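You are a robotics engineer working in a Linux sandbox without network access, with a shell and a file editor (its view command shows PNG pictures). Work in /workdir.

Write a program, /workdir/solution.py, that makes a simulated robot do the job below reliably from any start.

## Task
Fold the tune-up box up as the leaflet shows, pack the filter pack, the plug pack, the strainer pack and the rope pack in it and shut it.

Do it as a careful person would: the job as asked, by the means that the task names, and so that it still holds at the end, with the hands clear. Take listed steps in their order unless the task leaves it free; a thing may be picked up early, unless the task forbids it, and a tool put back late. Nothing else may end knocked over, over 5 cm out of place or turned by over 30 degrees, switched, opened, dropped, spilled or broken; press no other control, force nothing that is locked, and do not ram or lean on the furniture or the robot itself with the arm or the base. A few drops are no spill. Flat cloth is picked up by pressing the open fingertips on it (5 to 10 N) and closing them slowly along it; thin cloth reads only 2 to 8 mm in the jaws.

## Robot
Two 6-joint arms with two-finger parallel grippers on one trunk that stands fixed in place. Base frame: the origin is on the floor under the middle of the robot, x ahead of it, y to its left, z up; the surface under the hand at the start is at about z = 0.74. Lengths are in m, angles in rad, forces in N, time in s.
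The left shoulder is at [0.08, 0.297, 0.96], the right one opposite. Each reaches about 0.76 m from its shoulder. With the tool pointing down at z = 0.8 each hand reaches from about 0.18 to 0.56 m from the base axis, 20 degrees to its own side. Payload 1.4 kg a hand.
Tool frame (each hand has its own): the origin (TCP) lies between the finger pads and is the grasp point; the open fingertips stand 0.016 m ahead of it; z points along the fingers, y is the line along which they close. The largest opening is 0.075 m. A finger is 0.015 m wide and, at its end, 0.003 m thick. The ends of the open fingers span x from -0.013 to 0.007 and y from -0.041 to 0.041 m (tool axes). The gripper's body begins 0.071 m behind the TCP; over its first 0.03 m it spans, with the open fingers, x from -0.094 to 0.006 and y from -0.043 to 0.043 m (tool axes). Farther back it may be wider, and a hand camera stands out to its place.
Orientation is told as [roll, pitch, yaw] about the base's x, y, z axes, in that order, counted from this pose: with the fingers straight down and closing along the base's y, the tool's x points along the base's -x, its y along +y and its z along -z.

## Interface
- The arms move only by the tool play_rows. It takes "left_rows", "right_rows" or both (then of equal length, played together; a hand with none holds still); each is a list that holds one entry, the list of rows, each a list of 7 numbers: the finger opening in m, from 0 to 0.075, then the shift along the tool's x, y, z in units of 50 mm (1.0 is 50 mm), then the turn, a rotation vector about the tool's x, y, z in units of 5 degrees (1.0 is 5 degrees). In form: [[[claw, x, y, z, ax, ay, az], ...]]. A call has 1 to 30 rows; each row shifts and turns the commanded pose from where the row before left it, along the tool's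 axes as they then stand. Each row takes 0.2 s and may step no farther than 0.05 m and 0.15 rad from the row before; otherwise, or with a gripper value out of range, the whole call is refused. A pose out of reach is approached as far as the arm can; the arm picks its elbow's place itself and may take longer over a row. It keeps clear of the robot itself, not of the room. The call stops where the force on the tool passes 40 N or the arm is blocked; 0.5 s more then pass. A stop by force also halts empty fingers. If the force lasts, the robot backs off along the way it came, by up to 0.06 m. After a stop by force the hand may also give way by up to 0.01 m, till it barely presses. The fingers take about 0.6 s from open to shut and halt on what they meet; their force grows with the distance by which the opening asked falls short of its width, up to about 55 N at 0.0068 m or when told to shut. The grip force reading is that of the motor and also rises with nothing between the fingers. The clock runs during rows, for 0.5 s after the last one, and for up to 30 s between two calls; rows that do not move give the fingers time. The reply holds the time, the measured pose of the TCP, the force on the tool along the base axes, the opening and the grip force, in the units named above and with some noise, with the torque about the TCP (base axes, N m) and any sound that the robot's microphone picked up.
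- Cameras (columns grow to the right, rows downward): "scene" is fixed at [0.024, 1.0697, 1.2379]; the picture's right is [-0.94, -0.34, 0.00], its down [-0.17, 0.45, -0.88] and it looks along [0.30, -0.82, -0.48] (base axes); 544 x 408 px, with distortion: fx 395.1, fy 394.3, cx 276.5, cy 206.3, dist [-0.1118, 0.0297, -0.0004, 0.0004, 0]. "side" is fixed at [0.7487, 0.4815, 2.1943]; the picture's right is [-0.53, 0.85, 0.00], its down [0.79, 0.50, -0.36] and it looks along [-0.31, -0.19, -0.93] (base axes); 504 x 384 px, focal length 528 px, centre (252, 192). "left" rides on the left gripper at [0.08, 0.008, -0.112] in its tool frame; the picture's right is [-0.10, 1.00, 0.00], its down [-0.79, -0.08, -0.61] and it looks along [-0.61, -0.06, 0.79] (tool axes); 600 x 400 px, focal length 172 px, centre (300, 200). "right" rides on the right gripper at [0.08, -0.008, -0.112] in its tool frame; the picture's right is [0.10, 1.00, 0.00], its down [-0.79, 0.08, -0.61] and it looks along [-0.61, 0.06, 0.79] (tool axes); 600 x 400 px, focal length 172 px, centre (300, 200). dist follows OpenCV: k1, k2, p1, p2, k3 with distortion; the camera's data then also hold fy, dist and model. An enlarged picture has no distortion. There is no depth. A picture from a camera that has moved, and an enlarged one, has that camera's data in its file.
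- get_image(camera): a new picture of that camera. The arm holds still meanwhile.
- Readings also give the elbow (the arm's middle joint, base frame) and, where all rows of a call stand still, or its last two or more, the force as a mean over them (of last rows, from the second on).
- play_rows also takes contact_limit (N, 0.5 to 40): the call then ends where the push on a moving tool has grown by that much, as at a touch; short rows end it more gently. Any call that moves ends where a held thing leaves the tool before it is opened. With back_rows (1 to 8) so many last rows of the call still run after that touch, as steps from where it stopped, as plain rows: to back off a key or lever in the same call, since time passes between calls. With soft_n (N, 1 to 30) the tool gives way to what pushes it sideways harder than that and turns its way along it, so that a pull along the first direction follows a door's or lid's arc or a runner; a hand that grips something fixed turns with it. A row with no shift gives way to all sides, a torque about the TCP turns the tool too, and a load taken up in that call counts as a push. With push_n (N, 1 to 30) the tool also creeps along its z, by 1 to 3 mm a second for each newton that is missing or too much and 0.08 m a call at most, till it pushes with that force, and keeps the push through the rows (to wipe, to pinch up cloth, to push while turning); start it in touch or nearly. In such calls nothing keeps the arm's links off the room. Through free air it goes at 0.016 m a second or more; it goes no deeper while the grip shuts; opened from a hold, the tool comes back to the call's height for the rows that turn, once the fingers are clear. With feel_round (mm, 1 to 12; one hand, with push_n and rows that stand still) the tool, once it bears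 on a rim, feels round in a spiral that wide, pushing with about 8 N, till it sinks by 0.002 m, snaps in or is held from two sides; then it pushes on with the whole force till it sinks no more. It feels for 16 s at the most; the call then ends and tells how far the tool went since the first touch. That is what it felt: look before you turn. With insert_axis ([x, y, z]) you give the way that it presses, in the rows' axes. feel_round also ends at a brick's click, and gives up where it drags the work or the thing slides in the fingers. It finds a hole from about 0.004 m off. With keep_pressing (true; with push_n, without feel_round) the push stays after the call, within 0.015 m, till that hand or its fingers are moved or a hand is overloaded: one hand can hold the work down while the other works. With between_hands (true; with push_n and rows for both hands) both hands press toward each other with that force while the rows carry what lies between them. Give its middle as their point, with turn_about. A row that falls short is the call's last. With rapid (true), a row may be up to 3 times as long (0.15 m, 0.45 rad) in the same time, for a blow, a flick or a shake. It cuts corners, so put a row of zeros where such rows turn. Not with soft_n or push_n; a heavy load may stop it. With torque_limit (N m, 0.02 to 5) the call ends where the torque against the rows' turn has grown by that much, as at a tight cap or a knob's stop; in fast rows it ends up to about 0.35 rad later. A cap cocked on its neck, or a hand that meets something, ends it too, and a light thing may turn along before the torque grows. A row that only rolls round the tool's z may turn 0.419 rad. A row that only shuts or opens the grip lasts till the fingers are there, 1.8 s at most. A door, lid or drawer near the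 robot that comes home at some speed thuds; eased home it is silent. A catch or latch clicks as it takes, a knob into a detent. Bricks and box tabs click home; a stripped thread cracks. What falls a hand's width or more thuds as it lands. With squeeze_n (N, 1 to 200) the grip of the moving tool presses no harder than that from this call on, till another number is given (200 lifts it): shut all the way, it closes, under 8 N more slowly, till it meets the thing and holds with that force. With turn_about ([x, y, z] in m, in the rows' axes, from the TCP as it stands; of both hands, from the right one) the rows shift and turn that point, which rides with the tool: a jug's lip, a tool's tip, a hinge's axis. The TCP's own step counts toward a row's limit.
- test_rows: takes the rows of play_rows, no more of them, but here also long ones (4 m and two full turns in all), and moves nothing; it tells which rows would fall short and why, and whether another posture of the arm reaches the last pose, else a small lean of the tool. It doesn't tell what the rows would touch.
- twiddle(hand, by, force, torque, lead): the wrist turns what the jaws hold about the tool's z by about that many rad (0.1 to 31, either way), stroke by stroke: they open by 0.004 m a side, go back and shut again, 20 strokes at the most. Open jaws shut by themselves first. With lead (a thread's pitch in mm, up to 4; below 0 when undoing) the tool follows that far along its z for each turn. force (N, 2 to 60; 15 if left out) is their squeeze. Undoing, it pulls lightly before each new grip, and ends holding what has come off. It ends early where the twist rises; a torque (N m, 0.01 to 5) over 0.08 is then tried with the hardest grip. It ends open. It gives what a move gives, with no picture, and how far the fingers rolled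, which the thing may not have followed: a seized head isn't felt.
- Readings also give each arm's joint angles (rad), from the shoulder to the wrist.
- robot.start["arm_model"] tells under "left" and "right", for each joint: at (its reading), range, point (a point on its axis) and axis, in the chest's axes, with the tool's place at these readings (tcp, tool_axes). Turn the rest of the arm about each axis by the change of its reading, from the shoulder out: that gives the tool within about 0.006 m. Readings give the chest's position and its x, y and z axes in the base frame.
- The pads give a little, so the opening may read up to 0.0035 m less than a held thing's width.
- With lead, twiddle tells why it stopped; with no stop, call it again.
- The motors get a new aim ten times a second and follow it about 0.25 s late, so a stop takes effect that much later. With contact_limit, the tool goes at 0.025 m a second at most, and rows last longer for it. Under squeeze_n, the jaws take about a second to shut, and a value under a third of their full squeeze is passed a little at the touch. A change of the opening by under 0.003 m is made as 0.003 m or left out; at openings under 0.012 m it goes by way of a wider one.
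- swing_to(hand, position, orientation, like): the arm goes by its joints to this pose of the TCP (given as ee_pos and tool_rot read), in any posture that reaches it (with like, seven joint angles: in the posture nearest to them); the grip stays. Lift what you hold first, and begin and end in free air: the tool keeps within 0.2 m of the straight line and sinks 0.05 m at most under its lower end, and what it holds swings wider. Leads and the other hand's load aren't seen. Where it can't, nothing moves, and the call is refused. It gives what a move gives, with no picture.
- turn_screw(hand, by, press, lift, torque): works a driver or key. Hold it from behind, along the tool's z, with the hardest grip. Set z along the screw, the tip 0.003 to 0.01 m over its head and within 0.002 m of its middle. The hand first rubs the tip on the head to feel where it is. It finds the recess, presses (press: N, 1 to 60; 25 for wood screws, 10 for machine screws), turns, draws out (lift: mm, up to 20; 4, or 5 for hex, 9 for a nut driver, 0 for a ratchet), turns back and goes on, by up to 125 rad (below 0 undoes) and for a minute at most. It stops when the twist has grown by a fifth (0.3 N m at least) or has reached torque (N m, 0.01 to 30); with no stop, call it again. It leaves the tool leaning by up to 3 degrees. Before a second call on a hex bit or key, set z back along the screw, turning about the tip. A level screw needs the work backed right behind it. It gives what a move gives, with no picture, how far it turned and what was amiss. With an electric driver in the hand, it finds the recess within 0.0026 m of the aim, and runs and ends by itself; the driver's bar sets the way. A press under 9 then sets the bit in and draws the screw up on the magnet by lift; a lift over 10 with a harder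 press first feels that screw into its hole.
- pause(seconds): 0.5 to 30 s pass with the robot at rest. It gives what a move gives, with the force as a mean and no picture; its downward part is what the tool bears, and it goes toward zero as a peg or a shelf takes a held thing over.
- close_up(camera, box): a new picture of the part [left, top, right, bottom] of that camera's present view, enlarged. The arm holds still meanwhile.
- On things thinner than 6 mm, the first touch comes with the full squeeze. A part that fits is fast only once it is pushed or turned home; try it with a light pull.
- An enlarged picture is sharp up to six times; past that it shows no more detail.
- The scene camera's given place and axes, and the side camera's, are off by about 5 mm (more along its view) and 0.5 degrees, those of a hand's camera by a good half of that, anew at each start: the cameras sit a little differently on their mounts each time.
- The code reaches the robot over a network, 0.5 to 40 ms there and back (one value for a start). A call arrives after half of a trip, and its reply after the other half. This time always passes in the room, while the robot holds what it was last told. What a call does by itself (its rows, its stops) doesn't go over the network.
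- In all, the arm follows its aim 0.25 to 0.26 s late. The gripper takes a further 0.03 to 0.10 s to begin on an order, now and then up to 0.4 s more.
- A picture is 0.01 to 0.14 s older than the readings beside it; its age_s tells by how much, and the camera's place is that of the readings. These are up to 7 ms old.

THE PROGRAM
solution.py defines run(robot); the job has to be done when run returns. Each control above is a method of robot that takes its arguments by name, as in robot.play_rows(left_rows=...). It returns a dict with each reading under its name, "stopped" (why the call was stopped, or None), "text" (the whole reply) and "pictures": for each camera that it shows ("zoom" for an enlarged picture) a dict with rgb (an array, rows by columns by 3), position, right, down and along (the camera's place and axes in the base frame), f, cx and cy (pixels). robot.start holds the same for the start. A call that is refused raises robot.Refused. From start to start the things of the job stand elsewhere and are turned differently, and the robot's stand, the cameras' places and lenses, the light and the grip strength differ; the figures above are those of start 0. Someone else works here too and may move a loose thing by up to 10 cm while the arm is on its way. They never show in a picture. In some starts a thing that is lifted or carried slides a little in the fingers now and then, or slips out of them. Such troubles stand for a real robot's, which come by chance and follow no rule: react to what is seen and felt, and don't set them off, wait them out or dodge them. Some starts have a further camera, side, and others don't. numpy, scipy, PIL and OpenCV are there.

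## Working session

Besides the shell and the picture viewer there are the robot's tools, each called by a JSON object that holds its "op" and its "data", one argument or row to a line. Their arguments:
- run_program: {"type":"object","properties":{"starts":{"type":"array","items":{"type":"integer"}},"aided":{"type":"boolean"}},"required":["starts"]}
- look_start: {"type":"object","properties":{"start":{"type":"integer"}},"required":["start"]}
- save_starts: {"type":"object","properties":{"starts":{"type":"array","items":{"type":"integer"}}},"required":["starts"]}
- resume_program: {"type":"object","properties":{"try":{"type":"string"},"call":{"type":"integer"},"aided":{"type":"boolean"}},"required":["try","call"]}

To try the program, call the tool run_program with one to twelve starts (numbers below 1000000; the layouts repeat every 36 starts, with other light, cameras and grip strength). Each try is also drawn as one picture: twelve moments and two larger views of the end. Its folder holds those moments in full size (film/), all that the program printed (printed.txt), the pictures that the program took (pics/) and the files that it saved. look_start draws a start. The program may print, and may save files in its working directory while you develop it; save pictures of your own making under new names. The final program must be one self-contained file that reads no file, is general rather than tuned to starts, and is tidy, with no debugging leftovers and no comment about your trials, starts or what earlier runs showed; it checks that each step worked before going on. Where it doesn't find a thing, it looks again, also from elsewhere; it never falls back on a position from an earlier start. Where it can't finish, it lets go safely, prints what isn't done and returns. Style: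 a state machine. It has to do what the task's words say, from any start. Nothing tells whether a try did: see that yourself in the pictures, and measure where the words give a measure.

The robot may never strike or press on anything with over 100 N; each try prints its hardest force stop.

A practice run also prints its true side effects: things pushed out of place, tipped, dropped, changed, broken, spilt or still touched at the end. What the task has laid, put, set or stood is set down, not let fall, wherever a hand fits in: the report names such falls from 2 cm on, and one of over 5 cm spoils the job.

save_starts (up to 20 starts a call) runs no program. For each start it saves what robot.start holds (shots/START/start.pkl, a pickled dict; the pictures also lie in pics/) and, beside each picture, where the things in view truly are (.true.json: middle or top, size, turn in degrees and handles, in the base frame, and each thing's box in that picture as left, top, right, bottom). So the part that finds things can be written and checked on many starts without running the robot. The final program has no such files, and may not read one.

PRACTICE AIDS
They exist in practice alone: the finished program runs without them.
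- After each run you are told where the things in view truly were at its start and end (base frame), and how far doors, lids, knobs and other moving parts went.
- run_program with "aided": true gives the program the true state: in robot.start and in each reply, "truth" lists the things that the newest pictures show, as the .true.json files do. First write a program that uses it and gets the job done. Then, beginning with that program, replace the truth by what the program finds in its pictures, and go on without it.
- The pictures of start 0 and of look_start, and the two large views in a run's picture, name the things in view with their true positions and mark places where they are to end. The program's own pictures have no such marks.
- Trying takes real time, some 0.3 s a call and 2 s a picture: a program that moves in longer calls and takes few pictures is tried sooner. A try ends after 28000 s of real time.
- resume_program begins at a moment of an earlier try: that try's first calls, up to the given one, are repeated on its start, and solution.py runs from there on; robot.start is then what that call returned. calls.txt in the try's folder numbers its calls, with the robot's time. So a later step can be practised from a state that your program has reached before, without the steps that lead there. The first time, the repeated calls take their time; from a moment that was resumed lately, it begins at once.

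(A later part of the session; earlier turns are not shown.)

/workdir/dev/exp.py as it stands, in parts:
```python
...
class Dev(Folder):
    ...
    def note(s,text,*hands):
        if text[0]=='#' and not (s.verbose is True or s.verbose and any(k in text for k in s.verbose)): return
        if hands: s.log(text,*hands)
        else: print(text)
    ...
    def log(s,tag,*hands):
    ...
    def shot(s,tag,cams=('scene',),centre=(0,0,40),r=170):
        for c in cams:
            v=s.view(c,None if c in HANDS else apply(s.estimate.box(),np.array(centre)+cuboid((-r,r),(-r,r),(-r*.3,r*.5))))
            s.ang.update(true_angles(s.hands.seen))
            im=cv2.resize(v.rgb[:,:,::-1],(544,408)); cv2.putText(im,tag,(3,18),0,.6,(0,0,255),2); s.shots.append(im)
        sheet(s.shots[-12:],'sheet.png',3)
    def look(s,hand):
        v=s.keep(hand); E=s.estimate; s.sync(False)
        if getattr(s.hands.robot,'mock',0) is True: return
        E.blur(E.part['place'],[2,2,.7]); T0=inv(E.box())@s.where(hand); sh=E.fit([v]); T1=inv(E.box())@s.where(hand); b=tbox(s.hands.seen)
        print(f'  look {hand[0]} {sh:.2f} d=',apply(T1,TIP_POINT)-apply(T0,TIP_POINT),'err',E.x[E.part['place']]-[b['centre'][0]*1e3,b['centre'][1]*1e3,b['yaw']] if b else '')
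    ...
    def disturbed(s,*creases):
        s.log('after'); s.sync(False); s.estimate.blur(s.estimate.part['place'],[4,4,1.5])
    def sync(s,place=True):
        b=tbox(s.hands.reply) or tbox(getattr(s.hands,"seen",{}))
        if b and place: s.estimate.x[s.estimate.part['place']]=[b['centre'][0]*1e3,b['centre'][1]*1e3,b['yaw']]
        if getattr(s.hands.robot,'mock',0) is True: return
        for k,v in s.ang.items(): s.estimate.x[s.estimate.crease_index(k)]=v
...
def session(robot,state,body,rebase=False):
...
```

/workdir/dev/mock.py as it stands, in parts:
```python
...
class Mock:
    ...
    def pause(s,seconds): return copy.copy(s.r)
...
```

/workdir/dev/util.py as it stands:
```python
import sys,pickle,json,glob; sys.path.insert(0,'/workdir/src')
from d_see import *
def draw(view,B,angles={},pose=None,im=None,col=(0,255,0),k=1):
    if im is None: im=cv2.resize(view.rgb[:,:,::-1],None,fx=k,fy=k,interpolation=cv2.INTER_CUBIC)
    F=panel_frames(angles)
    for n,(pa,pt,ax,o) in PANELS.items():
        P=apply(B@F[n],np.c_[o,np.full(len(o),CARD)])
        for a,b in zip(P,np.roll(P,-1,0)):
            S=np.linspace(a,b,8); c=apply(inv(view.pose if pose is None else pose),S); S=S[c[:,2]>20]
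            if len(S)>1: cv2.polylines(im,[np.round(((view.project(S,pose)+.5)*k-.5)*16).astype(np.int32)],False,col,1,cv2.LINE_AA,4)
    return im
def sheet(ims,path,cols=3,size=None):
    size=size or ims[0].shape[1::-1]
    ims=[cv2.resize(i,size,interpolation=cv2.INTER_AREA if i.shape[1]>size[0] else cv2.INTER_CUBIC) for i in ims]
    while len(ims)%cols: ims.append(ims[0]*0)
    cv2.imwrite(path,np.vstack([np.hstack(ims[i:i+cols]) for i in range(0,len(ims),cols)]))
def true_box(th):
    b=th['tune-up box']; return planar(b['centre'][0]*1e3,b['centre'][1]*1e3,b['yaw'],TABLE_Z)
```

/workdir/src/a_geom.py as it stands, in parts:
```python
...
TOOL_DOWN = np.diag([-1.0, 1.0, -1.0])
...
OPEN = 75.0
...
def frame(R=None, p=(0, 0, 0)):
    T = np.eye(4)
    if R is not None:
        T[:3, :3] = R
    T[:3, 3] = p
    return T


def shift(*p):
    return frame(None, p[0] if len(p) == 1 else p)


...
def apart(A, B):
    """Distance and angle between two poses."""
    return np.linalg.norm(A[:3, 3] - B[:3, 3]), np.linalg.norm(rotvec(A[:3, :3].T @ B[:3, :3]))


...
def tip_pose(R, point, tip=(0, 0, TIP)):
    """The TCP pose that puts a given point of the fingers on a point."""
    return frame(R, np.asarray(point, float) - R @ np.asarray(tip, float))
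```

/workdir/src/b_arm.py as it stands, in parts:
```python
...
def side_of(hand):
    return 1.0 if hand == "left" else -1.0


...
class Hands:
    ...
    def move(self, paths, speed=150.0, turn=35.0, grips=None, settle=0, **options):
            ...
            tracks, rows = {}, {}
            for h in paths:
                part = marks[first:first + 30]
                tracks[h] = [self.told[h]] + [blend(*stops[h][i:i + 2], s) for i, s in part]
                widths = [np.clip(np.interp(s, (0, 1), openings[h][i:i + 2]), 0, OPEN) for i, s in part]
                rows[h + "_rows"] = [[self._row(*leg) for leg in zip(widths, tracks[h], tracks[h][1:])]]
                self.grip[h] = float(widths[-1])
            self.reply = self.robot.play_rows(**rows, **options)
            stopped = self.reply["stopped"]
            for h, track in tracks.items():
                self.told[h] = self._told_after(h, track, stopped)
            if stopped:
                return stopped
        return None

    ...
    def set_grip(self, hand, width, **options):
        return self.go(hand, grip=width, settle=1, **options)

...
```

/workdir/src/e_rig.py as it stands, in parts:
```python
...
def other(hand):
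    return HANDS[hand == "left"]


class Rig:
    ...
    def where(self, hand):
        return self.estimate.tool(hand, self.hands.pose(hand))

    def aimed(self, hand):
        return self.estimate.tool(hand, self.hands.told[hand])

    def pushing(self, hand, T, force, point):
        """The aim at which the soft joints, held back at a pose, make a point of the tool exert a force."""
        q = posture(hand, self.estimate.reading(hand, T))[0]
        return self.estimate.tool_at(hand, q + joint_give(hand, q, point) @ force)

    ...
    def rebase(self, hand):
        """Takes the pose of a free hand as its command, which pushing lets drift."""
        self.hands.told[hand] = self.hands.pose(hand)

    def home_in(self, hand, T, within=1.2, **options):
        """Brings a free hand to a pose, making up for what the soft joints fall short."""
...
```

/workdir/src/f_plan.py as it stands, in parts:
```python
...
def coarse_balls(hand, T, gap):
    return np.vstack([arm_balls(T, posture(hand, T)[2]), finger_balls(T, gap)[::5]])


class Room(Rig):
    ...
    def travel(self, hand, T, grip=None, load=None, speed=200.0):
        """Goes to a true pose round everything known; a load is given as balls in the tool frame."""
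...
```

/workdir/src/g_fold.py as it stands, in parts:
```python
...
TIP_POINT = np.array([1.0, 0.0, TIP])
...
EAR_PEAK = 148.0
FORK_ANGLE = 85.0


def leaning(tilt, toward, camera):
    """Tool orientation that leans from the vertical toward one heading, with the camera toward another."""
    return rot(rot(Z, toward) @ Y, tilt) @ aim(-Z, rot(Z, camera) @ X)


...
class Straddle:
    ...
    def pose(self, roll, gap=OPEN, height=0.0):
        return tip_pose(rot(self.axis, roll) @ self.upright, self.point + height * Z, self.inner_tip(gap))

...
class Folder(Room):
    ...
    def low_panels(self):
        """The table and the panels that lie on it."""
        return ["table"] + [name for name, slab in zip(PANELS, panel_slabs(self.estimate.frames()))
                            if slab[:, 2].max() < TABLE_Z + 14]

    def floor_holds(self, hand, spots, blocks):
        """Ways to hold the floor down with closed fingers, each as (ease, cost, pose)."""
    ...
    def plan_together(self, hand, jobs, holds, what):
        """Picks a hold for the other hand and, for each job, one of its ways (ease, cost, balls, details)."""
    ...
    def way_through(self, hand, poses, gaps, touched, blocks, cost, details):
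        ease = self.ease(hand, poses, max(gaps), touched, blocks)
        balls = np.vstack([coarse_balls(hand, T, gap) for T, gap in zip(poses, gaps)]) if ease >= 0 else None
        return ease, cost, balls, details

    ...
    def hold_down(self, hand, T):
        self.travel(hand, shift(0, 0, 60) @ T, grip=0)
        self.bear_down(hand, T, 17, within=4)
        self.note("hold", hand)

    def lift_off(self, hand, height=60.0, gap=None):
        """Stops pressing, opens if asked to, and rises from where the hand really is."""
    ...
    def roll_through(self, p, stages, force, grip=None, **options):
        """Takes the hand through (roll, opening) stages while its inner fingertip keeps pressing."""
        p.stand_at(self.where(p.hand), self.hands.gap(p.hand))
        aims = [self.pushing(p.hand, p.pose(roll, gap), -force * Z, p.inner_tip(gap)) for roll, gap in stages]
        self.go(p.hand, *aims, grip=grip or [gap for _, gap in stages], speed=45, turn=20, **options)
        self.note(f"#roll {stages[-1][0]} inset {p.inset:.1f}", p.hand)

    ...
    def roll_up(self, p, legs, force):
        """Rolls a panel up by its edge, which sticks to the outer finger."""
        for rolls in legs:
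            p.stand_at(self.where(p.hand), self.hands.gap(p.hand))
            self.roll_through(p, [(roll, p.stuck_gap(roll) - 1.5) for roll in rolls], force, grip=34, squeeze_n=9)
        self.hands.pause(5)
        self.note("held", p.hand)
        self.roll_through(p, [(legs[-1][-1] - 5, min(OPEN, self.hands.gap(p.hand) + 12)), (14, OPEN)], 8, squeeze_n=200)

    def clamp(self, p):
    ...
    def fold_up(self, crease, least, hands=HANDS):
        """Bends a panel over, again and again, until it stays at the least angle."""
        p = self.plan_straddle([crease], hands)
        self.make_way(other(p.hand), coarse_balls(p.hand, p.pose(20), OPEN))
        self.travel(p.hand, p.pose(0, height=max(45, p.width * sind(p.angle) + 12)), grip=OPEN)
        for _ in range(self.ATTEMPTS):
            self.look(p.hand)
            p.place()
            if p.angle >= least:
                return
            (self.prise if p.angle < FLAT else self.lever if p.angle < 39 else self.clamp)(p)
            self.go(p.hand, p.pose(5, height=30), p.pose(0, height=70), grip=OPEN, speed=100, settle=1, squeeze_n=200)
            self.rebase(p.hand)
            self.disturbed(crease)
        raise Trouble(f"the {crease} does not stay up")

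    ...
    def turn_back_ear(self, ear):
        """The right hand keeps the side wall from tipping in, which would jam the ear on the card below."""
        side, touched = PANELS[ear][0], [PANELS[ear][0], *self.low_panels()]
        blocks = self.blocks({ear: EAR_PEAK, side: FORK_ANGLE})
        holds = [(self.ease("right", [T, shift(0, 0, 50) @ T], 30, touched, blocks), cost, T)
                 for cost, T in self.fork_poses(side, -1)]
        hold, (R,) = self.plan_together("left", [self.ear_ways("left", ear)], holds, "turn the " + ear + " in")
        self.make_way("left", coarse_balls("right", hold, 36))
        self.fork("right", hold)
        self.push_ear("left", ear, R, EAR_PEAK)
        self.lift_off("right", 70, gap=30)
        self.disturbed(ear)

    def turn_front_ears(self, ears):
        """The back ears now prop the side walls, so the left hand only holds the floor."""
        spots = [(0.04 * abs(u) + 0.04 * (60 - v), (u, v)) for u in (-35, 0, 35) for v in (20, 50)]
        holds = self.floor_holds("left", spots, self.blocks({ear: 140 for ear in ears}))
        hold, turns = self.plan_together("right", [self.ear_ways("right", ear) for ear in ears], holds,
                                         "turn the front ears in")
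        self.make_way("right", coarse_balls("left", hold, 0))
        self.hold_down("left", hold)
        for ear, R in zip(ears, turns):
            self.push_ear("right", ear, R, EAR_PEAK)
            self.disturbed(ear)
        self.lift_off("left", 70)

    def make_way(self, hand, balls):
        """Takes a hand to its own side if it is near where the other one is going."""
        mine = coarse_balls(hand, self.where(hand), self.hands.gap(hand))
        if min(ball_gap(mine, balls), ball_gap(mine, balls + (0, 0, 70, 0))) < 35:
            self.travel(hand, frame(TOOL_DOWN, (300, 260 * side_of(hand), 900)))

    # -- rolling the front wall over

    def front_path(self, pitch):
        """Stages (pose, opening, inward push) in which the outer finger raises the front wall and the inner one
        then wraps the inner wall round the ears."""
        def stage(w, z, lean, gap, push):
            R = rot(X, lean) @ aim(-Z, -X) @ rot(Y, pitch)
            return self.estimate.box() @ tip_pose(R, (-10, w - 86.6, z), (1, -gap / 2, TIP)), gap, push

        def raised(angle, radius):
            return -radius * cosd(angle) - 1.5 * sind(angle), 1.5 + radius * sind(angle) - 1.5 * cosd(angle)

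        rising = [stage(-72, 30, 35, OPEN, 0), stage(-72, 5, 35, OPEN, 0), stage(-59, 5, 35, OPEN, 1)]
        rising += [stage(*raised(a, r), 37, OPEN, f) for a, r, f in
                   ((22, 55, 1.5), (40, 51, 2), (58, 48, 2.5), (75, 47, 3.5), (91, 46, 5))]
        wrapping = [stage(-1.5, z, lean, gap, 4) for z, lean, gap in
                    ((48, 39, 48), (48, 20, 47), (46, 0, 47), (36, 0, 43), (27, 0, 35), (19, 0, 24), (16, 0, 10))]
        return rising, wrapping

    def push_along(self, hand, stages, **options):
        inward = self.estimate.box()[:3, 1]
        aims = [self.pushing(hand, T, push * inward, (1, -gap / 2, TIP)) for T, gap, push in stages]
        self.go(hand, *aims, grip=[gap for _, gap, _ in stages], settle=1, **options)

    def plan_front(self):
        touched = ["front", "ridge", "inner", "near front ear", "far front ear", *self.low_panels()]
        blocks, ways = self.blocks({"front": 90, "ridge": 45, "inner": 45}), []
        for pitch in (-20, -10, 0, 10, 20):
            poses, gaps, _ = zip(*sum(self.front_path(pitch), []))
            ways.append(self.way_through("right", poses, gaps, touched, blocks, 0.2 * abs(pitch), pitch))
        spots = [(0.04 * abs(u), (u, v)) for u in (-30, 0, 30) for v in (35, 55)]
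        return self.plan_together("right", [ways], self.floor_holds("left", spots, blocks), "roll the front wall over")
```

{"op": "resume_program", "data": {
  "try": "051_start21",
  "call": 1067,
  "aided": true
}}

```text
start 21: the program ran to its end; ended at 1939 s after 3 calls; force stops 0; side effects: none; picture: runs/053_start21/film.png
truly, at the start (base frame, m): tune-up box middle [0.462, 0.039, 0.741], turned -1.0 degrees; filter pack middle [0.372, -0.276, 0.753], turned 173.0 degrees; tune-up box inside top [0.462, 0.041, 0.743], turned -1.0 degrees; plug pack middle [0.489, -0.223, 0.752], turned 16.0 degrees; strainer pack middle [0.621, -0.353, 0.754], turned 8.0 degrees; rope pack middle [0.631, -0.236, 0.752], turned -141.0 degrees; tune-up box left side middle [0.339, 0.042, 0.741], turned to 0.0 degrees (shut 90.0, open 0.0); tune-up box left front ear middle [0.337, -0.071, 0.741], turned to -0.0 degrees (shut 90.0, open 0.0); tune-up box left back ear middle [0.341, 0.154, 0.741], turned to 0.0 degrees (shut 90.0, open 0.0); tune-up box front wall middle [0.46, -0.074, 0.741], turned to -0.0 degrees (shut 90.0, open 0.0); tune-up box back wall middle [0.464, 0.153, 0.741], turned to -0.0 degrees (shut 90.0, open 0.0); tune-up box wall top middle [0.459, -0.104, 0.741], turned to -0.0 degrees (shut 90.0, open 0.0); tune-up box left lid wing middle [0.354, 0.266, 0.741], turned to 0.0 degrees (shut 90.0, open 0.0); tune-up box inner wall middle [0.459, -0.133, 0.741], turned to -0.0 degrees (shut 90.0, open 0.0); tune-up box lid middle [0.466, 0.261, 0.741], turned to 0.0 degrees (shut 90.0, open 0.0); tune-up box right side middle [0.585, 0.037, 0.741], turned to 0.0 degrees (shut 90.0, open 0.0)
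truly, at the end (base frame, m): tune-up box middle [0.401, 0.05, 0.742], turned 0.0 degrees; filter pack middle [0.372, -0.276, 0.753], turned 173.0 degrees; tune-up box inside top [0.401, 0.052, 0.743], turned 0.0 degrees; plug pack middle [0.489, -0.223, 0.752], turned 16.0 degrees; strainer pack middle [0.621, -0.353, 0.754], turned 8.0 degrees; rope pack middle [0.631, -0.236, 0.752], turned -141.0 degrees; tune-up box inner wall middle [0.399, -0.122, 0.742], turned to -0.2 degrees (shut 90.0, open 0.0); tune-up box wall top middle [0.4, -0.093, 0.742], turned to 0.5 degrees (shut 90.0, open 0.0); tune-up box front wall middle [0.4, -0.063, 0.742], turned to -0.1 degrees (shut 90.0, open 0.0); tune-up box left front ear middle [0.328, -0.037, 0.772], turned to 79.9 degrees (shut 90.0, open 0.0); tune-up box right front ear middle [0.473, -0.034, 0.774], turned to 87.9 degrees (shut 90.0, open 0.0); tune-up box left side middle [0.3, 0.051, 0.768], turned to 81.3 degrees (shut 90.0, open 0.0); tune-up box right side middle [0.503, 0.05, 0.768], turned to 78.2 degrees (shut 90.0, open 0.0); tune-up box left back ear middle [0.33, 0.136, 0.772], turned to 86.6 degrees (shut 90.0, open 0.0); tune-up box right back ear middle [0.475, 0.138, 0.773], turned to 81.4 degrees (shut 90.0, open 0.0); tune-up box back wall middle [0.401, 0.164, 0.742], turned to 0.0 degrees (shut 90.0, open 0.0)
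truly, parts that move: tune-up box left side turns from 90 (shut) to 0 (open) degrees: 0 at the start, 0 to 81.3 on the way, 81.3 at the end; tune-up box left front ear turns from 90 (shut) to 0 (open) degrees: -0 at the start, -0 to 79.9 on the way, 79.9 at the end; tune-up box left back ear turns from 90 (shut) to 0 (open) degrees: 0 at the start, 0 to 86.6 on the way, 86.6 at the end; tune-up box front wall turns from 90 (shut) to 0 (open) degrees: -0 at the start, -0.1 to -0 on the way, -0.1 at the end; tune-up box back wall turns from 90 (shut) to 0 (open) degrees: -0 at the start, -0 to -0 on the way, 0 at the end; tune-up box wall top turns from 90 (shut) to 0 (open) degrees: -0 at the start, -0 to 0.5 on the way, 0.5 at the end; tune-up box left lid wing turns from 90 (shut) to 0 (open) degrees: 0 at the start, 0 to 0 on the way, 0 at the end; tune-up box inner wall turns from 90 (shut) to 0 (open) degrees: -0 at the start, -0.2 to -0 on the way, -0.2 at the end
time: 1939.0
left_ee_pos: [0.3851, -0.1291, 0.7966]
left_tool_rot: [-0.058, -0.363, 0.042]
left_contact_force: [0.4, 0.4, 0.5]
left_wrist_torque: [0.03, 0.01, 0.03]
left_finger_gap: 0.0749
left_grip_force: 0.1
left_joint angles: [0.939, 1.084, 0.0, 0.904, 0.899, 1.836, 0.937]
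left_elbow: [0.209, 0.0961, 1.0842]
left hand out of reach, approached as far as the arm can: row 1 (row 1: the arm would m [-0.1  0.  -0.1]
```

```bash
cd /workdir; cat > solution.py <<'E'
import sys; sys.path.insert(0,'/workdir/dev')
from exp import *
def run(robot): session(robot,'dev/a51.pkl',go)
def go(R,E,H):
    R.verbose=True; R.ATTEMPTS=3
    R.rebase('left'); A=R.aimed('left')
    R.go('left',shift(0,0,-10)@A,speed=25,settle=1)
    print(H.reply['text'][330:900], [k for k in H.reply])
    R.travel('right',frame(TOOL_DOWN,(280,-330,930)))
    R.rebase('left'); A=R.aimed('left')
    R.go('left',shift(0,0,-10)@A,speed=25,settle=1)
    print(H.reply['text'][330:700], R.where('left')[:3,3]-A[:3,3])
E
python3 dev/mock.py 2>&1 | cut -c1-200 | tail -3
```

```text
 ['stopped', 'text', 'time', 'left_ee_pos', 'left_tool_rot', 'left_contact_force', 'left_wrist_torque', 'left_finger_gap', 'left_grip_force', 'left_joint angles', 'left_elbow', 'right_ee_pos', 'right_
 [ -0.  -0. -10.]
calls 3
```

{"op": "resume_program", "data": {
  "try": "051_start21",
  "call": 1067,
  "aided": true
}}

```text
start 21: the program ran to its end; ended at 1942 s after 3 calls; force stops 0; side effects: none; picture: runs/054_start21/film.png
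truly, at the start (base frame, m): tune-up box middle [0.462, 0.039, 0.741], turned -1.0 degrees; filter pack middle [0.372, -0.276, 0.753], turned 173.0 degrees; tune-up box inside top [0.462, 0.041, 0.743], turned -1.0 degrees; plug pack middle [0.489, -0.223, 0.752], turned 16.0 degrees; strainer pack middle [0.621, -0.353, 0.754], turned 8.0 degrees; rope pack middle [0.631, -0.236, 0.752], turned -141.0 degrees; tune-up box left side middle [0.339, 0.042, 0.741], turned to 0.0 degrees (shut 90.0, open 0.0); tune-up box left front ear middle [0.337, -0.071, 0.741], turned to -0.0 degrees (shut 90.0, open 0.0); tune-up box left back ear middle [0.341, 0.154, 0.741], turned to 0.0 degrees (shut 90.0, open 0.0); tune-up box front wall middle [0.46, -0.074, 0.741], turned to -0.0 degrees (shut 90.0, open 0.0); tune-up box back wall middle [0.464, 0.153, 0.741], turned to -0.0 degrees (shut 90.0, open 0.0); tune-up box wall top middle [0.459, -0.104, 0.741], turned to -0.0 degrees (shut 90.0, open 0.0); tune-up box left lid wing middle [0.354, 0.266, 0.741], turned to 0.0 degrees (shut 90.0, open 0.0); tune-up box inner wall middle [0.459, -0.133, 0.741], turned to -0.0 degrees (shut 90.0, open 0.0); tune-up box lid middle [0.466, 0.261, 0.741], turned to 0.0 degrees (shut 90.0, open 0.0); tune-up box right side middle [0.585, 0.037, 0.741], turned to 0.0 degrees (shut 90.0, open 0.0)
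truly, at the end (base frame, m): tune-up box middle [0.401, 0.05, 0.742], turned 0.0 degrees; filter pack middle [0.372, -0.276, 0.753], turned 173.0 degrees; tune-up box inside top [0.401, 0.052, 0.743], turned 0.0 degrees; plug pack middle [0.489, -0.223, 0.752], turned 16.0 degrees; strainer pack middle [0.621, -0.353, 0.754], turned 8.0 degrees; rope pack middle [0.631, -0.236, 0.752], turned -141.0 degrees; tune-up box inner wall middle [0.399, -0.122, 0.742], turned to -0.2 degrees (shut 90.0, open 0.0); tune-up box wall top middle [0.4, -0.093, 0.742], turned to 0.5 degrees (shut 90.0, open 0.0); tune-up box front wall middle [0.4, -0.063, 0.742], turned to -0.1 degrees (shut 90.0, open 0.0); tune-up box left front ear middle [0.328, -0.037, 0.772], turned to 79.9 degrees (shut 90.0, open 0.0); tune-up box right front ear middle [0.473, -0.034, 0.774], turned to 87.9 degrees (shut 90.0, open 0.0); tune-up box left side middle [0.3, 0.051, 0.768], turned to 81.3 degrees (shut 90.0, open 0.0); tune-up box right side middle [0.503, 0.05, 0.768], turned to 78.2 degrees (shut 90.0, open 0.0); tune-up box left back ear middle [0.33, 0.136, 0.772], turned to 86.6 degrees (shut 90.0, open 0.0); tune-up box right back ear middle [0.475, 0.138, 0.773], turned to 81.4 degrees (shut 90.0, open 0.0); tune-up box back wall middle [0.401, 0.164, 0.742], turned to 0.0 degrees (shut 90.0, open 0.0)
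truly, parts that move: tune-up box left side turns from 90 (shut) to 0 (open) degrees: 0 at the start, 0 to 81.3 on the way, 81.3 at the end; tune-up box left front ear turns from 90 (shut) to 0 (open) degrees: -0 at the start, -0 to 79.9 on the way, 79.9 at the end; tune-up box left back ear turns from 90 (shut) to 0 (open) degrees: 0 at the start, 0 to 86.6 on the way, 86.6 at the end; tune-up box front wall turns from 90 (shut) to 0 (open) degrees: -0 at the start, -0.1 to -0 on the way, -0.1 at the end; tune-up box back wall turns from 90 (shut) to 0 (open) degrees: -0 at the start, -0 to -0 on the way, 0 at the end; tune-up box wall top turns from 90 (shut) to 0 (open) degrees: -0 at the start, -0 to 0.5 on the way, 0.5 at the end; tune-up box left lid wing turns from 90 (shut) to 0 (open) degrees: 0 at the start, 0 to 0 on the way, 0 at the end; tune-up box inner wall turns from 90 (shut) to 0 (open) degrees: -0 at the start, -0.2 to -0 on the way, -0.2 at the end
reach, approached as far as the arm can: row 1 (row 1: the arm would meet the other arm; short by 0.005 m and 0.0 rad)
right_ee_pos: [0.3045, -0.2446, 0.8969]
right_tool_rot: [0.024, -0.082, 0.066]
right_contact_force: [1.0, 0.9, -0.4]
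right_wrist_torque: [-0.04, 0.03, 0.02]
right_finger_gap: 0.0304
right_grip_force: 0.1
right_joint angles: [0.192, 0.059, 0.0, 2.089, 0.908, 1.557, 0.126]
right_elbow: [0.0951, -0.2932, 1.2239]
left joints allow a turn about the tool's z of: [0.0, -1.047]
chest position: [0.0, 0.0, 0.96]
chest axes: [[1.0, 0.0, 0.0], [0.0, 1.0, 0.0] ['stopped', 'text', 'time', 'left_ee_pos', 'left_tool_rot', 'left_contact_force', 'left_wrist_torque', 'left_finger_gap', 'left_grip_force', 'left_joint angles', 'left_elbow', 'left hand out of reach, approached as far as the arm can', 'right_ee_pos', 'right_tool_rot', 'right_contact_force', 'right_wrist_torque', 'right_finger_gap', 'right_grip_force', 'right_joint angles', 'right_elbow', "left joints allow a turn about the tool's z of", 'chest position', 'chest axes', 'stops so far', 'truth', 'pictures']
 [0.287, -0.3139, 0.9259]
right_tool_rot: [0.003, -0.085, 0.063]
right_contact_force: [1.2, -0.3, 0.1]
right_wrist_torque: [-0.02, -0.01, 0.0]
right_finger_gap: 0.0304
right_grip_force: 0.0
right_joint angles: [-0.051, -0.059, 0.0, 2.087, 1.03, 1.557, -0.112]
right_elbow: [0.0639, -0.3, 1.2239]
left joints allow a turn about the tool's z of: [3.142, -1.047]
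chest posi [ -0.3   0.4 -10.3]
```

```bash
cd /workdir; cat > /tmp/t.py <<'E'
import sys; sys.path.insert(0,'/workdir/dev')
from exp import *
def P(p,r): return frame(Rotation.from_euler('xyz',r).as_matrix()@TOOL_DOWN,np.array(p)*1e3)
L=P([0.3852,-0.1291,0.7967],[-0.058,-0.363,0.042]); Rr=P([0.3045,-0.2446,0.8969],[0.024,-0.082,0.066])
a=coarse_balls('left',L,75); b=coarse_balls('right',Rr,30)
D=distance.cdist(a[:,:3],b[:,:3])-a[:,3:]-b[:,3]
for k in np.argsort(D.ravel())[:4]:
    i,j=np.unravel_index(k,D.shape); print(D[i,j],i,j,a[i],b[j])
print(len(PALM_BALLS))
E
python3 /tmp/t.py
```

```text
-4.748695341583172 29 3 [ 404.1 -171.   984.    38. ] [ 379.7 -211.4  982.2   14. ]
8.933413896248268 29 7 [ 404.1 -171.   984.    38. ] [ 359.9 -212.8  980.6   14. ]
12.674154956477011 29 2 [ 404.1 -171.   984.    38. ] [ 381.1 -231.4  981.7   14. ]
18.084832968485358 30 3 [ 394.5 -157.9 1018.    34. ] [ 379.7 -211.4  982.2   14. ]
28
```

```bash
cd /workdir; python3 - <<'E'
import re
p='src/b_arm.py'; s=open(p).read()
s=s.replace('''            stopped = self.reply["stopped"]
            for h, track''','''            stopped = self.reply["stopped"] or ("out of reach" if "out of reach" in self.reply["text"] else None)
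            for h, track''')
open(p,'w').write(s)
p='src/g_fold.py'; s=open(p).read()
a=s.index('    def make_way'); b=s.index('    # -- rolling the front wall over')
s=s[:a]+'''    def park(self, hand):
        """Takes a hand to its own side, out of the other one's way."""
        T = frame(TOOL_DOWN, (250, 390 * side_of(hand), 930))
        if apart(self.where(hand), T)[0] > 40:
            self.travel(hand, T)

'''+s[b:]
s=s.replace('self.make_way(other(p.hand), coarse_balls(p.hand, p.pose(20), OPEN))','self.park(other(p.hand))')
s=s.replace('self.make_way("left", coarse_balls("right", hold, 36))','self.park("left")')
s=s.replace('self.make_way("right", coarse_balls("left", hold, 0))','self.park("right")')
open(p,'w').write(s)
E
cat > solution.py <<'E'
import sys; sys.path.insert(0,'/workdir/dev')
from exp import *
def run(robot): session(robot,'dev/a51.pkl',go,True)
def go(R,E,H):
    R.verbose=('roll','shut','held'); R.ATTEMPTS=3
    R.fold_up('ridge',14); R.shot('ridge')
E
python3 dev/mock.py 2>&1 | cut -c1-200 | tail -3
```

```text
17s after 
TROUBLE the ridge does not stay up
calls 17
```

{"op": "resume_program", "data": {
  "try": "051_start21",
  "call": 1067,
  "aided": true
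}}

```text
start 21: the program ran to its end; ended at 1967 s after 15 calls; force stops 0; side effects: none; picture: runs/055_start21/film.png
truly, at the start (base frame, m): tune-up box middle [0.462, 0.039, 0.741], turned -1.0 degrees; filter pack middle [0.372, -0.276, 0.753], turned 173.0 degrees; tune-up box inside top [0.462, 0.041, 0.743], turned -1.0 degrees; plug pack middle [0.489, -0.223, 0.752], turned 16.0 degrees; strainer pack middle [0.621, -0.353, 0.754], turned 8.0 degrees; rope pack middle [0.631, -0.236, 0.752], turned -141.0 degrees; tune-up box left side middle [0.339, 0.042, 0.741], turned to 0.0 degrees (shut 90.0, open 0.0); tune-up box left front ear middle [0.337, -0.071, 0.741], turned to -0.0 degrees (shut 90.0, open 0.0); tune-up box left back ear middle [0.341, 0.154, 0.741], turned to 0.0 degrees (shut 90.0, open 0.0); tune-up box front wall middle [0.46, -0.074, 0.741], turned to -0.0 degrees (shut 90.0, open 0.0); tune-up box back wall middle [0.464, 0.153, 0.741], turned to -0.0 degrees (shut 90.0, open 0.0); tune-up box wall top middle [0.459, -0.104, 0.741], turned to -0.0 degrees (shut 90.0, open 0.0); tune-up box left lid wing middle [0.354, 0.266, 0.741], turned to 0.0 degrees (shut 90.0, open 0.0); tune-up box inner wall middle [0.459, -0.133, 0.741], turned to -0.0 degrees (shut 90.0, open 0.0); tune-up box lid middle [0.466, 0.261, 0.741], turned to 0.0 degrees (shut 90.0, open 0.0); tune-up box right side middle [0.585, 0.037, 0.741], turned to 0.0 degrees (shut 90.0, open 0.0)
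truly, at the end (base frame, m): tune-up box middle [0.4, 0.065, 0.742], turned -1.0 degrees; filter pack middle [0.372, -0.276, 0.753], turned 173.0 degrees; tune-up box inside top [0.4, 0.067, 0.743], turned -1.0 degrees; plug pack middle [0.489, -0.223, 0.752], turned 16.0 degrees; strainer pack middle [0.621, -0.353, 0.754], turned 8.0 degrees; rope pack middle [0.631, -0.236, 0.752], turned -141.0 degrees; tune-up box inner wall middle [0.397, -0.103, 0.757], turned to 19.6 degrees (shut 90.0, open 0.0); tune-up box wall top middle [0.398, -0.078, 0.742], turned to 14.2 degrees (shut 90.0, open 0.0); tune-up box front wall middle [0.398, -0.048, 0.742], turned to -0.9 degrees (shut 90.0, open 0.0); tune-up box left front ear middle [0.326, -0.022, 0.773], turned to 79.6 degrees (shut 90.0, open 0.0); tune-up box right front ear middle [0.472, -0.02, 0.774], turned to 87.6 degrees (shut 90.0, open 0.0); tune-up box left side middle [0.299, 0.066, 0.768], turned to 81.1 degrees (shut 90.0, open 0.0); tune-up box right side middle [0.501, 0.064, 0.768], turned to 78.2 degrees (shut 90.0, open 0.0); tune-up box left back ear middle [0.329, 0.151, 0.772], turned to 86.3 degrees (shut 90.0, open 0.0); tune-up box right back ear middle [0.474, 0.152, 0.773], turned to 81.1 degrees (shut 90.0, open 0.0); tune-up box back wall middle [0.401, 0.178, 0.742], turned to 0.2 degrees (shut 90.0, open 0.0)
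truly, parts that move: tune-up box left side turns from 90 (shut) to 0 (open) degrees: 0 at the start, 0 to 81.3 on the way, 81.1 at the end; tune-up box left front ear turns from 90 (shut) to 0 (open) degrees: -0 at the start, -0 to 79.9 on the way, 79.6 at the end; tune-up box left back ear turns from 90 (shut) to 0 (open) degrees: 0 at the start, 0 to 86.6 on the way, 86.3 at the end; tune-up box front wall turns from 90 (shut) to 0 (open) degrees: -0 at the start, -4.5 to -0 on the way, -0.9 at the end; tune-up box back wall turns from 90 (shut) to 0 (open) degrees: -0 at the start, -0 to 0.3 on the way, 0.2 at the end; tune-up box wall top turns from 90 (shut) to 0 (open) degrees: -0 at the start, -0 to 50.3 on the way, 14.2 at the end; tune-up box left lid wing turns from 90 (shut) to 0 (open) degrees: 0 at the start, 0 to 0 on the way, 0 at the end; tune-up box inner wall turns from 90 (shut) to 0 (open) degrees: -0 at the start, -0.2 to 19.9 on the way, 19.6 at the end
best fold the ridge: 8.0
  look l 0.99 d= [-0.2  0.1 -0.8] err [ 0.4 -0.9  0. ]
1953s #shut nS=81 nFE=80 nBE=87 fS=78 fFE=88 fBE=81 box=401,49,0 | l -8,-159,-3 F=-1,-6,26 g=69.3/14N
1955s #roll 20 inset 15.4 R=14 I=14 box=401,49,0 | l -9,-155,10 F=-1,-0,26 g=66.8/7N
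1957s #roll 53.0 inset 17.2 R=50 box=401,50,0 | l -12,-141,21 F=0,-0,21 g=59.2/10N
1962s held  box=401,50,0 | l -12,-141,21 F=2,-2,17 g=59.2/9N
1966s #roll 14 inset 18.4 F=-4 R=4 I=20 box=400,65,-1 z744 tilt1 | l -8,-166,13 F=-2,2,15 g=73.1/0N
1967s after F=-1 R=14 box=400,65,-1
  look l 0.97 d= [  3.7 -14.3   0.1] err [-0.1 -2.1  0.3]
```

```bash
cd /workdir; cp runs/055_start21/a.pkl dev/a55.pkl; tail -1 runs/055_start21/calls.txt; python3 - <<'E'
p='src/g_fold.py'; s=open(p).read()
s=s.replace('''        self.roll_through(p, [(legs[-1][-1] - 5, min(OPEN, self.hands.gap(p.hand) + 12)), (14, OPEN)], 8, squeeze_n=200)
''','''        self.roll_through(p, [(legs[-1][-1] - 3, OPEN)], 6, squeeze_n=200, settle=1)
        self.go(p.hand, p.pose(legs[-1][-1] - 8, height=30), speed=100)
''')
s=s.replace('''            self.go(p.hand, p.pose(5, height=30), p.pose(0, height=70), grip=OPEN, speed=100, settle=1, squeeze_n=200)
''','''            self.go(p.hand, shift(0, 0, 25) @ self.where(p.hand), p.pose(0, height=70), grip=OPEN, speed=100, settle=1,
                    squeeze_n=200)
''')
a=s.index('    def front_path')
s=s[:a]+'''    def front_path(self, pitch):
        """Stages (pose, opening) in which the inner fingertip raises the front wall and wraps the inner wall round
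        the ears, while the outer finger comes to back the front wall."""
        stages = []
        for w, z, lean, gap in FRONT_SWEEP:
            R = rot(X, lean) @ aim(-Z, -X) @ rot(Y, pitch)
            stages.append((self.estimate.box() @ tip_pose(R, (-10, w - 86.6, z), (1, gap / 2, TIP)), gap))
        return stages

    def plan_front(self):
        touched = ["front", "ridge", "inner", "near front ear", "far front ear", *self.low_panels()]
        blocks, ways = self.blocks({"front": 90, "ridge": 90, "inner": 90}), []
        for pitch in (-20, -10, 0, 10, 20):
            poses, gaps = zip(*self.front_path(pitch))
            ways.append(self.way_through("right", poses, gaps, touched, blocks, 0.2 * abs(pitch), pitch))
        spots = [(0.04 * abs(u), (u, v)) for u in (-30, 0, 30) for v in (35, 55)]
        return self.plan_together("right", [ways], self.floor_holds("left", spots, blocks), "roll the front wall over")

    def sweep(self, hand, stages, push, **options):
        aims = [self.pushing(hand, T, push, (1, gap / 2, TIP)) for T, gap in stages]
        self.go(hand, *aims, grip=[gap for _, gap in stages], settle=1, **options)

    def roll_front(self):
        hold, (pitch,) = self.plan_front()
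        self.park("right")
        self.hold_down("left", hold)
        self.travel("right", shift(0, 0, 50) @ self.front_path(pitch)[0][0], grip=0)
        self.look("right")
        path, inward = self.front_path(pitch), self.estimate.box()[:3, 1]
        self.home_in("right", path[0][0], within=2)
        for i in range(1, len(path)):
            self.sweep("right", path[i:i + 1], 2 * inward, speed=50, turn=20, squeeze_n=20)
            self.note(f"#sweep {FRONT_SWEEP[i][:2]}", "right")
            if i in (4, 7, 9, 11, 13): self.shot(str(i), centre=(0, -86, 40), r=90)
        for force in (15, 25, 40):
            self.hands.set_grip("right", 0, squeeze_n=force)
            self.hands.pause(1)
            self.note(f"squeeze {force}", "right")
        self.lift_off("right", 70, gap=30)
        self.lift_off("left", 70)
        self.disturbed("front")
'''
s=s.replace('''FORK_ANGLE = 85.0
''','''FORK_ANGLE = 85.0

# The inner fingertip's way round the front crease: inward, upward, the hand's outward lean and its opening.
FRONT_SWEEP = ((-122, 8, 35, 0), (-72, 8, 35, 0), (-64, 25, 35, 6), (-50, 46, 35, 24), (-30, 61, 35, 40), (0, 68, 35, 45),
               (25, 64, 35, 45), (36, 57, 32, 45), (41, 47, 20, 45), (38, 36, 8, 40), (30, 26, 0, 32), (20, 19, 0, 22),
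               (10, 16, 0, 12))
''')
open(p,'w').write(s)
E
cat > solution.py <<'E'
import sys; sys.path.insert(0,'/workdir/dev')
from exp import *
def run(robot): session(robot,'dev/a55.pkl',go,True)
def go(R,E,H):
    R.verbose=('sweep',); R.ATTEMPTS=3
    R.roll_front(); R.shot('end',centre=(0,-40,30),r=120)
E
python3 dev/mock.py 2>&1 | cut -c1-200 | tail -30
```

```text
1082 1967.4 s close_up
best roll the front wall over: 11.2
4s hold  | l -3,64,-9 F=0,0,20 g=3.0/0N
7s #sweep (-72, 8)  | r -10,-155,10 F=0,0,0 g=3.0/0N
8s #sweep (-64, 25)  | r -10,-149,26 F=0,0,0 g=6.0/0N
9s #sweep (-50, 46)  | r -10,-143,41 F=0,0,0 g=24.0/0N
10s #sweep (-30, 61)  | r -10,-129,52 F=0,0,0 g=40.0/0N
11s #sweep (0, 68)  | r -10,-101,58 F=0,0,0 g=45.0/0N
12s #sweep (25, 64)  | r -10,-76,54 F=0,0,0 g=45.0/0N
13s #sweep (36, 57)  | r -9,-65,48 F=0,0,0 g=45.0/0N
14s #sweep (41, 47)  | r -9,-61,42 F=0,0,0 g=45.0/0N
15s #sweep (38, 36)  | r -9,-61,35 F=0,0,0 g=40.0/0N
16s #sweep (30, 26)  | r -8,-65,27 F=0,0,0 g=32.0/0N
17s #sweep (20, 19)  | r -8,-70,20 F=0,0,0 g=22.0/0N
18s #sweep (10, 16)  | r -8,-75,17 F=0,0,0 g=12.0/0N
19s squeeze 15  | r -8,-75,17 F=0,0,0 g=3.0/0N
20s squeeze 25  | r -8,-75,17 F=0,0,0 g=3.0/0N
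21s squeeze 40  | r -8,-75,17 F=0,0,0 g=3.0/0N
26s after 
calls 26
```

{"op": "resume_program", "data": {
  "try": "055_start21",
  "call": 1082,
  "aided": true
}}

```text
start 21: the program ran to its end; ended at 2009 s after 36 calls; force stops 0; side effects: none; picture: runs/056_start21/film.png
truly, at the start (base frame, m): tune-up box middle [0.462, 0.039, 0.741], turned -1.0 degrees; filter pack middle [0.372, -0.276, 0.753], turned 173.0 degrees; tune-up box inside top [0.462, 0.041, 0.743], turned -1.0 degrees; plug pack middle [0.489, -0.223, 0.752], turned 16.0 degrees; strainer pack middle [0.621, -0.353, 0.754], turned 8.0 degrees; rope pack middle [0.631, -0.236, 0.752], turned -141.0 degrees; tune-up box left side middle [0.339, 0.042, 0.741], turned to 0.0 degrees (shut 90.0, open 0.0); tune-up box left front ear middle [0.337, -0.071, 0.741], turned to -0.0 degrees (shut 90.0, open 0.0); tune-up box left back ear middle [0.341, 0.154, 0.741], turned to 0.0 degrees (shut 90.0, open 0.0); tune-up box front wall middle [0.46, -0.074, 0.741], turned to -0.0 degrees (shut 90.0, open 0.0); tune-up box back wall middle [0.464, 0.153, 0.741], turned to -0.0 degrees (shut 90.0, open 0.0); tune-up box wall top middle [0.459, -0.104, 0.741], turned to -0.0 degrees (shut 90.0, open 0.0); tune-up box left lid wing middle [0.354, 0.266, 0.741], turned to 0.0 degrees (shut 90.0, open 0.0); tune-up box inner wall middle [0.459, -0.133, 0.741], turned to -0.0 degrees (shut 90.0, open 0.0); tune-up box lid middle [0.466, 0.261, 0.741], turned to 0.0 degrees (shut 90.0, open 0.0); tune-up box right side middle [0.585, 0.037, 0.741], turned to 0.0 degrees (shut 90.0, open 0.0)
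truly, at the end (base frame, m): tune-up box middle [0.399, 0.073, 0.742], turned -1.0 degrees; filter pack middle [0.372, -0.276, 0.753], turned 173.0 degrees; tune-up box inside top [0.4, 0.074, 0.743], turned -1.0 degrees; plug pack middle [0.489, -0.223, 0.752], turned 16.0 degrees; strainer pack middle [0.621, -0.353, 0.754], turned 8.0 degrees; rope pack middle [0.631, -0.236, 0.752], turned -141.0 degrees; tune-up box inner wall middle [0.398, -0.025, 0.802], turned to 70.4 degrees (shut 90.0, open 0.0); tune-up box wall top middle [0.398, -0.048, 0.786], turned to 29.7 degrees (shut 90.0, open 0.0); tune-up box front wall middle [0.398, -0.031, 0.762], turned to 51.4 degrees (shut 90.0, open 0.0); tune-up box left back ear middle [0.329, 0.158, 0.772], turned to 86.3 degrees (shut 90.0, open 0.0); tune-up box right back ear middle [0.474, 0.159, 0.773], turned to 81.1 degrees (shut 90.0, open 0.0); tune-up box left front ear middle [0.326, -0.015, 0.772], turned to 80.7 degrees (shut 90.0, open 0.0); tune-up box back wall middle [0.401, 0.186, 0.742], turned to 0.0 degrees (shut 90.0, open 0.0); tune-up box right front ear middle [0.471, -0.013, 0.773], turned to 87.7 degrees (shut 90.0, open 0.0); tune-up box left side middle [0.299, 0.074, 0.768], turned to 81.2 degrees (shut 90.0, open 0.0); tune-up box right side middle [0.501, 0.071, 0.768], turned to 78.7 degrees (shut 90.0, open 0.0)
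truly, parts that move: tune-up box left side turns from 90 (shut) to 0 (open) degrees: 0 at the start, 0 to 87.7 on the way, 81.2 at the end; tune-up box left front ear turns from 90 (shut) to 0 (open) degrees: -0 at the start, -0 to 96.9 on the way, 80.7 at the end; tune-up box left back ear turns from 90 (shut) to 0 (open) degrees: 0 at the start, 0 to 86.6 on the way, 86.3 at the end; tune-up box front wall turns from 90 (shut) to 0 (open) degrees: -0 at the start, -4.5 to 91.7 on the way, 51.4 at the end; tune-up box back wall turns from 90 (shut) to 0 (open) degrees: -0 at the start, -0 to 0.3 on the way, 0 at the end; tune-up box wall top turns from 90 (shut) to 0 (open) degrees: -0 at the start, -0 to 58 on the way, 29.7 at the end; tune-up box left lid wing turns from 90 (shut) to 0 (open) degrees: 0 at the start, 0 to 92.6 on the way, 92.6 at the end; tune-up box inner wall turns from 90 (shut) to 0 (open) degrees: -0 at the start, -0.2 to 123 on the way, 70.4 at the end
best roll the front wall over: 11.2
1976s hold nS=81 nFE=80 nBE=86 fS=78 fFE=88 fBE=81 fW=92 box=400,65,-1 | l -1,58,1 F=3,-1,17 g=0.0/36N
  look r 0.91 d= [-1.2  1.4  1.5] err [ 0.1 -2.8  0.5]
1983s #sweep (-72, 8) R=28 I=29 box=399,65,-1 | r -11,-158,9 F=-1,-2,3 g=0.0/36N
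1984s #sweep (-64, 25) F=8 box=399,65,-1 | r -11,-153,22 F=-1,-2,-3 g=5.3/0N
1985s #sweep (-50, 46) F=21 R=32 box=399,66,-1 | r -11,-152,34 F=1,-2,-3 g=23.4/0N
1986s #sweep (-30, 61) F=39 R=40 I=34 box=399,66,-1 | r -12,-140,46 F=3,-5,-1 g=39.9/0N
1988s #sweep (0, 68) F=75 R=34 I=31 nS=78 nFE=86 box=399,66,-1 | r -12,-104,57 F=-2,-3,2 g=45.5/0N
1989s #sweep (25, 64) F=92 R=32 I=34 nFE=97 fFE=97 box=399,66,-1 | r -13,-82,55 F=-2,-10,10 g=45.5/0N
1990s #sweep (36, 57) I=46 box=400,73,-1 | r -14,-73,53 F=-0,-16,17 g=45.1/0N
1992s #sweep (41, 47) R=28 I=65 box=400,73,-1 | r -13,-60,50 F=-2,-9,14 g=45.5/0N
1994s #sweep (38, 36) R=22 I=86 nS=81 nFE=93 fS=81 fFE=93 box=400,73,-1 | r -14,-58,44 F=1,-4,15 g=39.5/0N
1995s #sweep (30, 26) I=96 box=400,73,-1 | r -15,-61,39 F=-2,-3,22 g=37.1/16N
1996s #sweep (20, 19) F=89 I=102 nFE=90 fFE=90 box=400,73,-1 | r -15,-63,35 F=-2,-2,27 g=34.7/18N
1996s #sweep (10, 16) R=26 I=105 nS=83 fS=83 box=400,73,-1 | r -13,-66,32 F=-3,-2,26 g=32.5/18N
1999s squeeze 15 R=39 I=109 nS=85 fS=85 box=400,73,-1 | r -13,-68,26 F=-1,-0,13 g=26.2/10N
2002s squeeze 25 R=53 I=123 nS=87 fS=87 box=400,73,-1 | r -12,-75,22 F=-1,-1,10 g=9.8/27N
2004s squeeze 40 R=58 box=400,73,-1 | r -12,-76,22 F=2,3,8 g=8.4/38N
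2009s after F=51 R=30 I=70 nS=81 nFE=81 fS=79 fFE=88 box=399,73,-1
```

View /workdir/runs/056_start21/sheet.png

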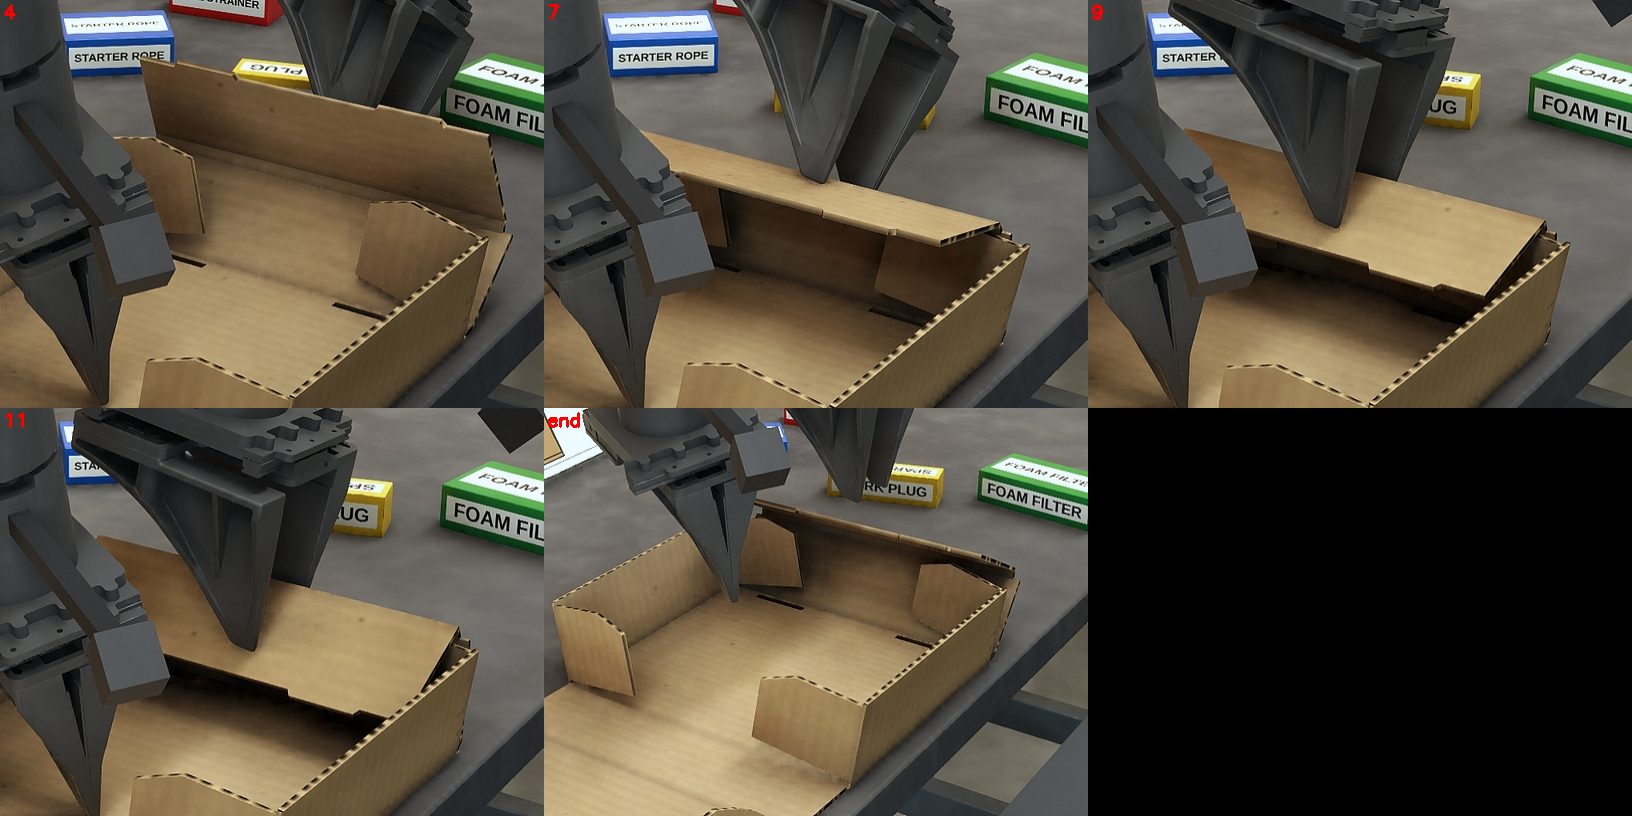

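```bash
cd /workdir; cp runs/056_start21/a.pkl dev/a56.pkl; tail -22 runs/056_start21/calls.txt | tr '\n' ';'; cat > solution.py <<'E'
import sys; sys.path.insert(0,'/workdir/dev')
from exp import *
def run(robot): session(robot,'dev/a56.pkl',go,True)
def go(R,E,H):
    R.sync(); B=E.box(); h='right'
    def at(z): return B@tip_pose(aim(-Z,-X),(-10,-83.3,z),TIP_POINT)
    def snd():
        t=H.reply['text']
        for l in t.split('\n'):
            if any(k in l for k in ('sound','heard','click','mic')): print('   >>',l[:150])
    R.log('start',h)
    for i in range(3):
        R.go(h,at(26-4*i),grip=16,speed=30,settle=2,squeeze_n=14); R.log('loose',h); snd()
        H.set_grip(h,0,squeeze_n=14); R.log('shut',h); snd()
        T=R.where(h); 
        R.go(h,R.pushing(h,T,-28*Z,TIP_POINT),speed=15,settle=3); R.log('down',h); snd()
    R.shot('a',centre=(0,-86,40),r=90)
    H.set_grip(h,0,squeeze_n=40); R.log('hard',h); snd()
    R.lift_off(h,70,gap=30); R.log('off',h)
    R.shot('b',centre=(0,-86,40),r=90)
E
python3 dev/mock.py 2>&1 | cut -c1-200 | tail -3
```

```text
1097 1989.2 s play_rows;1098 1990.3 s play_rows;1099 1990.3 s close_up;1100 1991.6 s play_rows;1101 1993.5 s play_rows;1102 1993.5 s close_up;1103 1994.6 s play_rows;1104 1995.5 s play_rows;1105 1995.5 s close_up;1106 1996.5 s play_rows;1107 1997.6 s play_rows;1108 1999.1 s pause;1109 2000.2 s play_rows;1110 2001.7 s pause;1111 2002.6 s play_rows;1112 2004.2 s pause;1113 2005.1 s play_rows;1114 2006.2 s play_rows;1115 2007.3 s play_rows;1116 2008.2 s play_rows;1117 2009.3 s play_rows;1118 2009.3 s close_up;10s hard  | r -9,-95,-0 F=0,0,20 g=3.0/0N
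13s off  | r -9,-95,73 F=0,0,0 g=30.0/0N
calls 13
```

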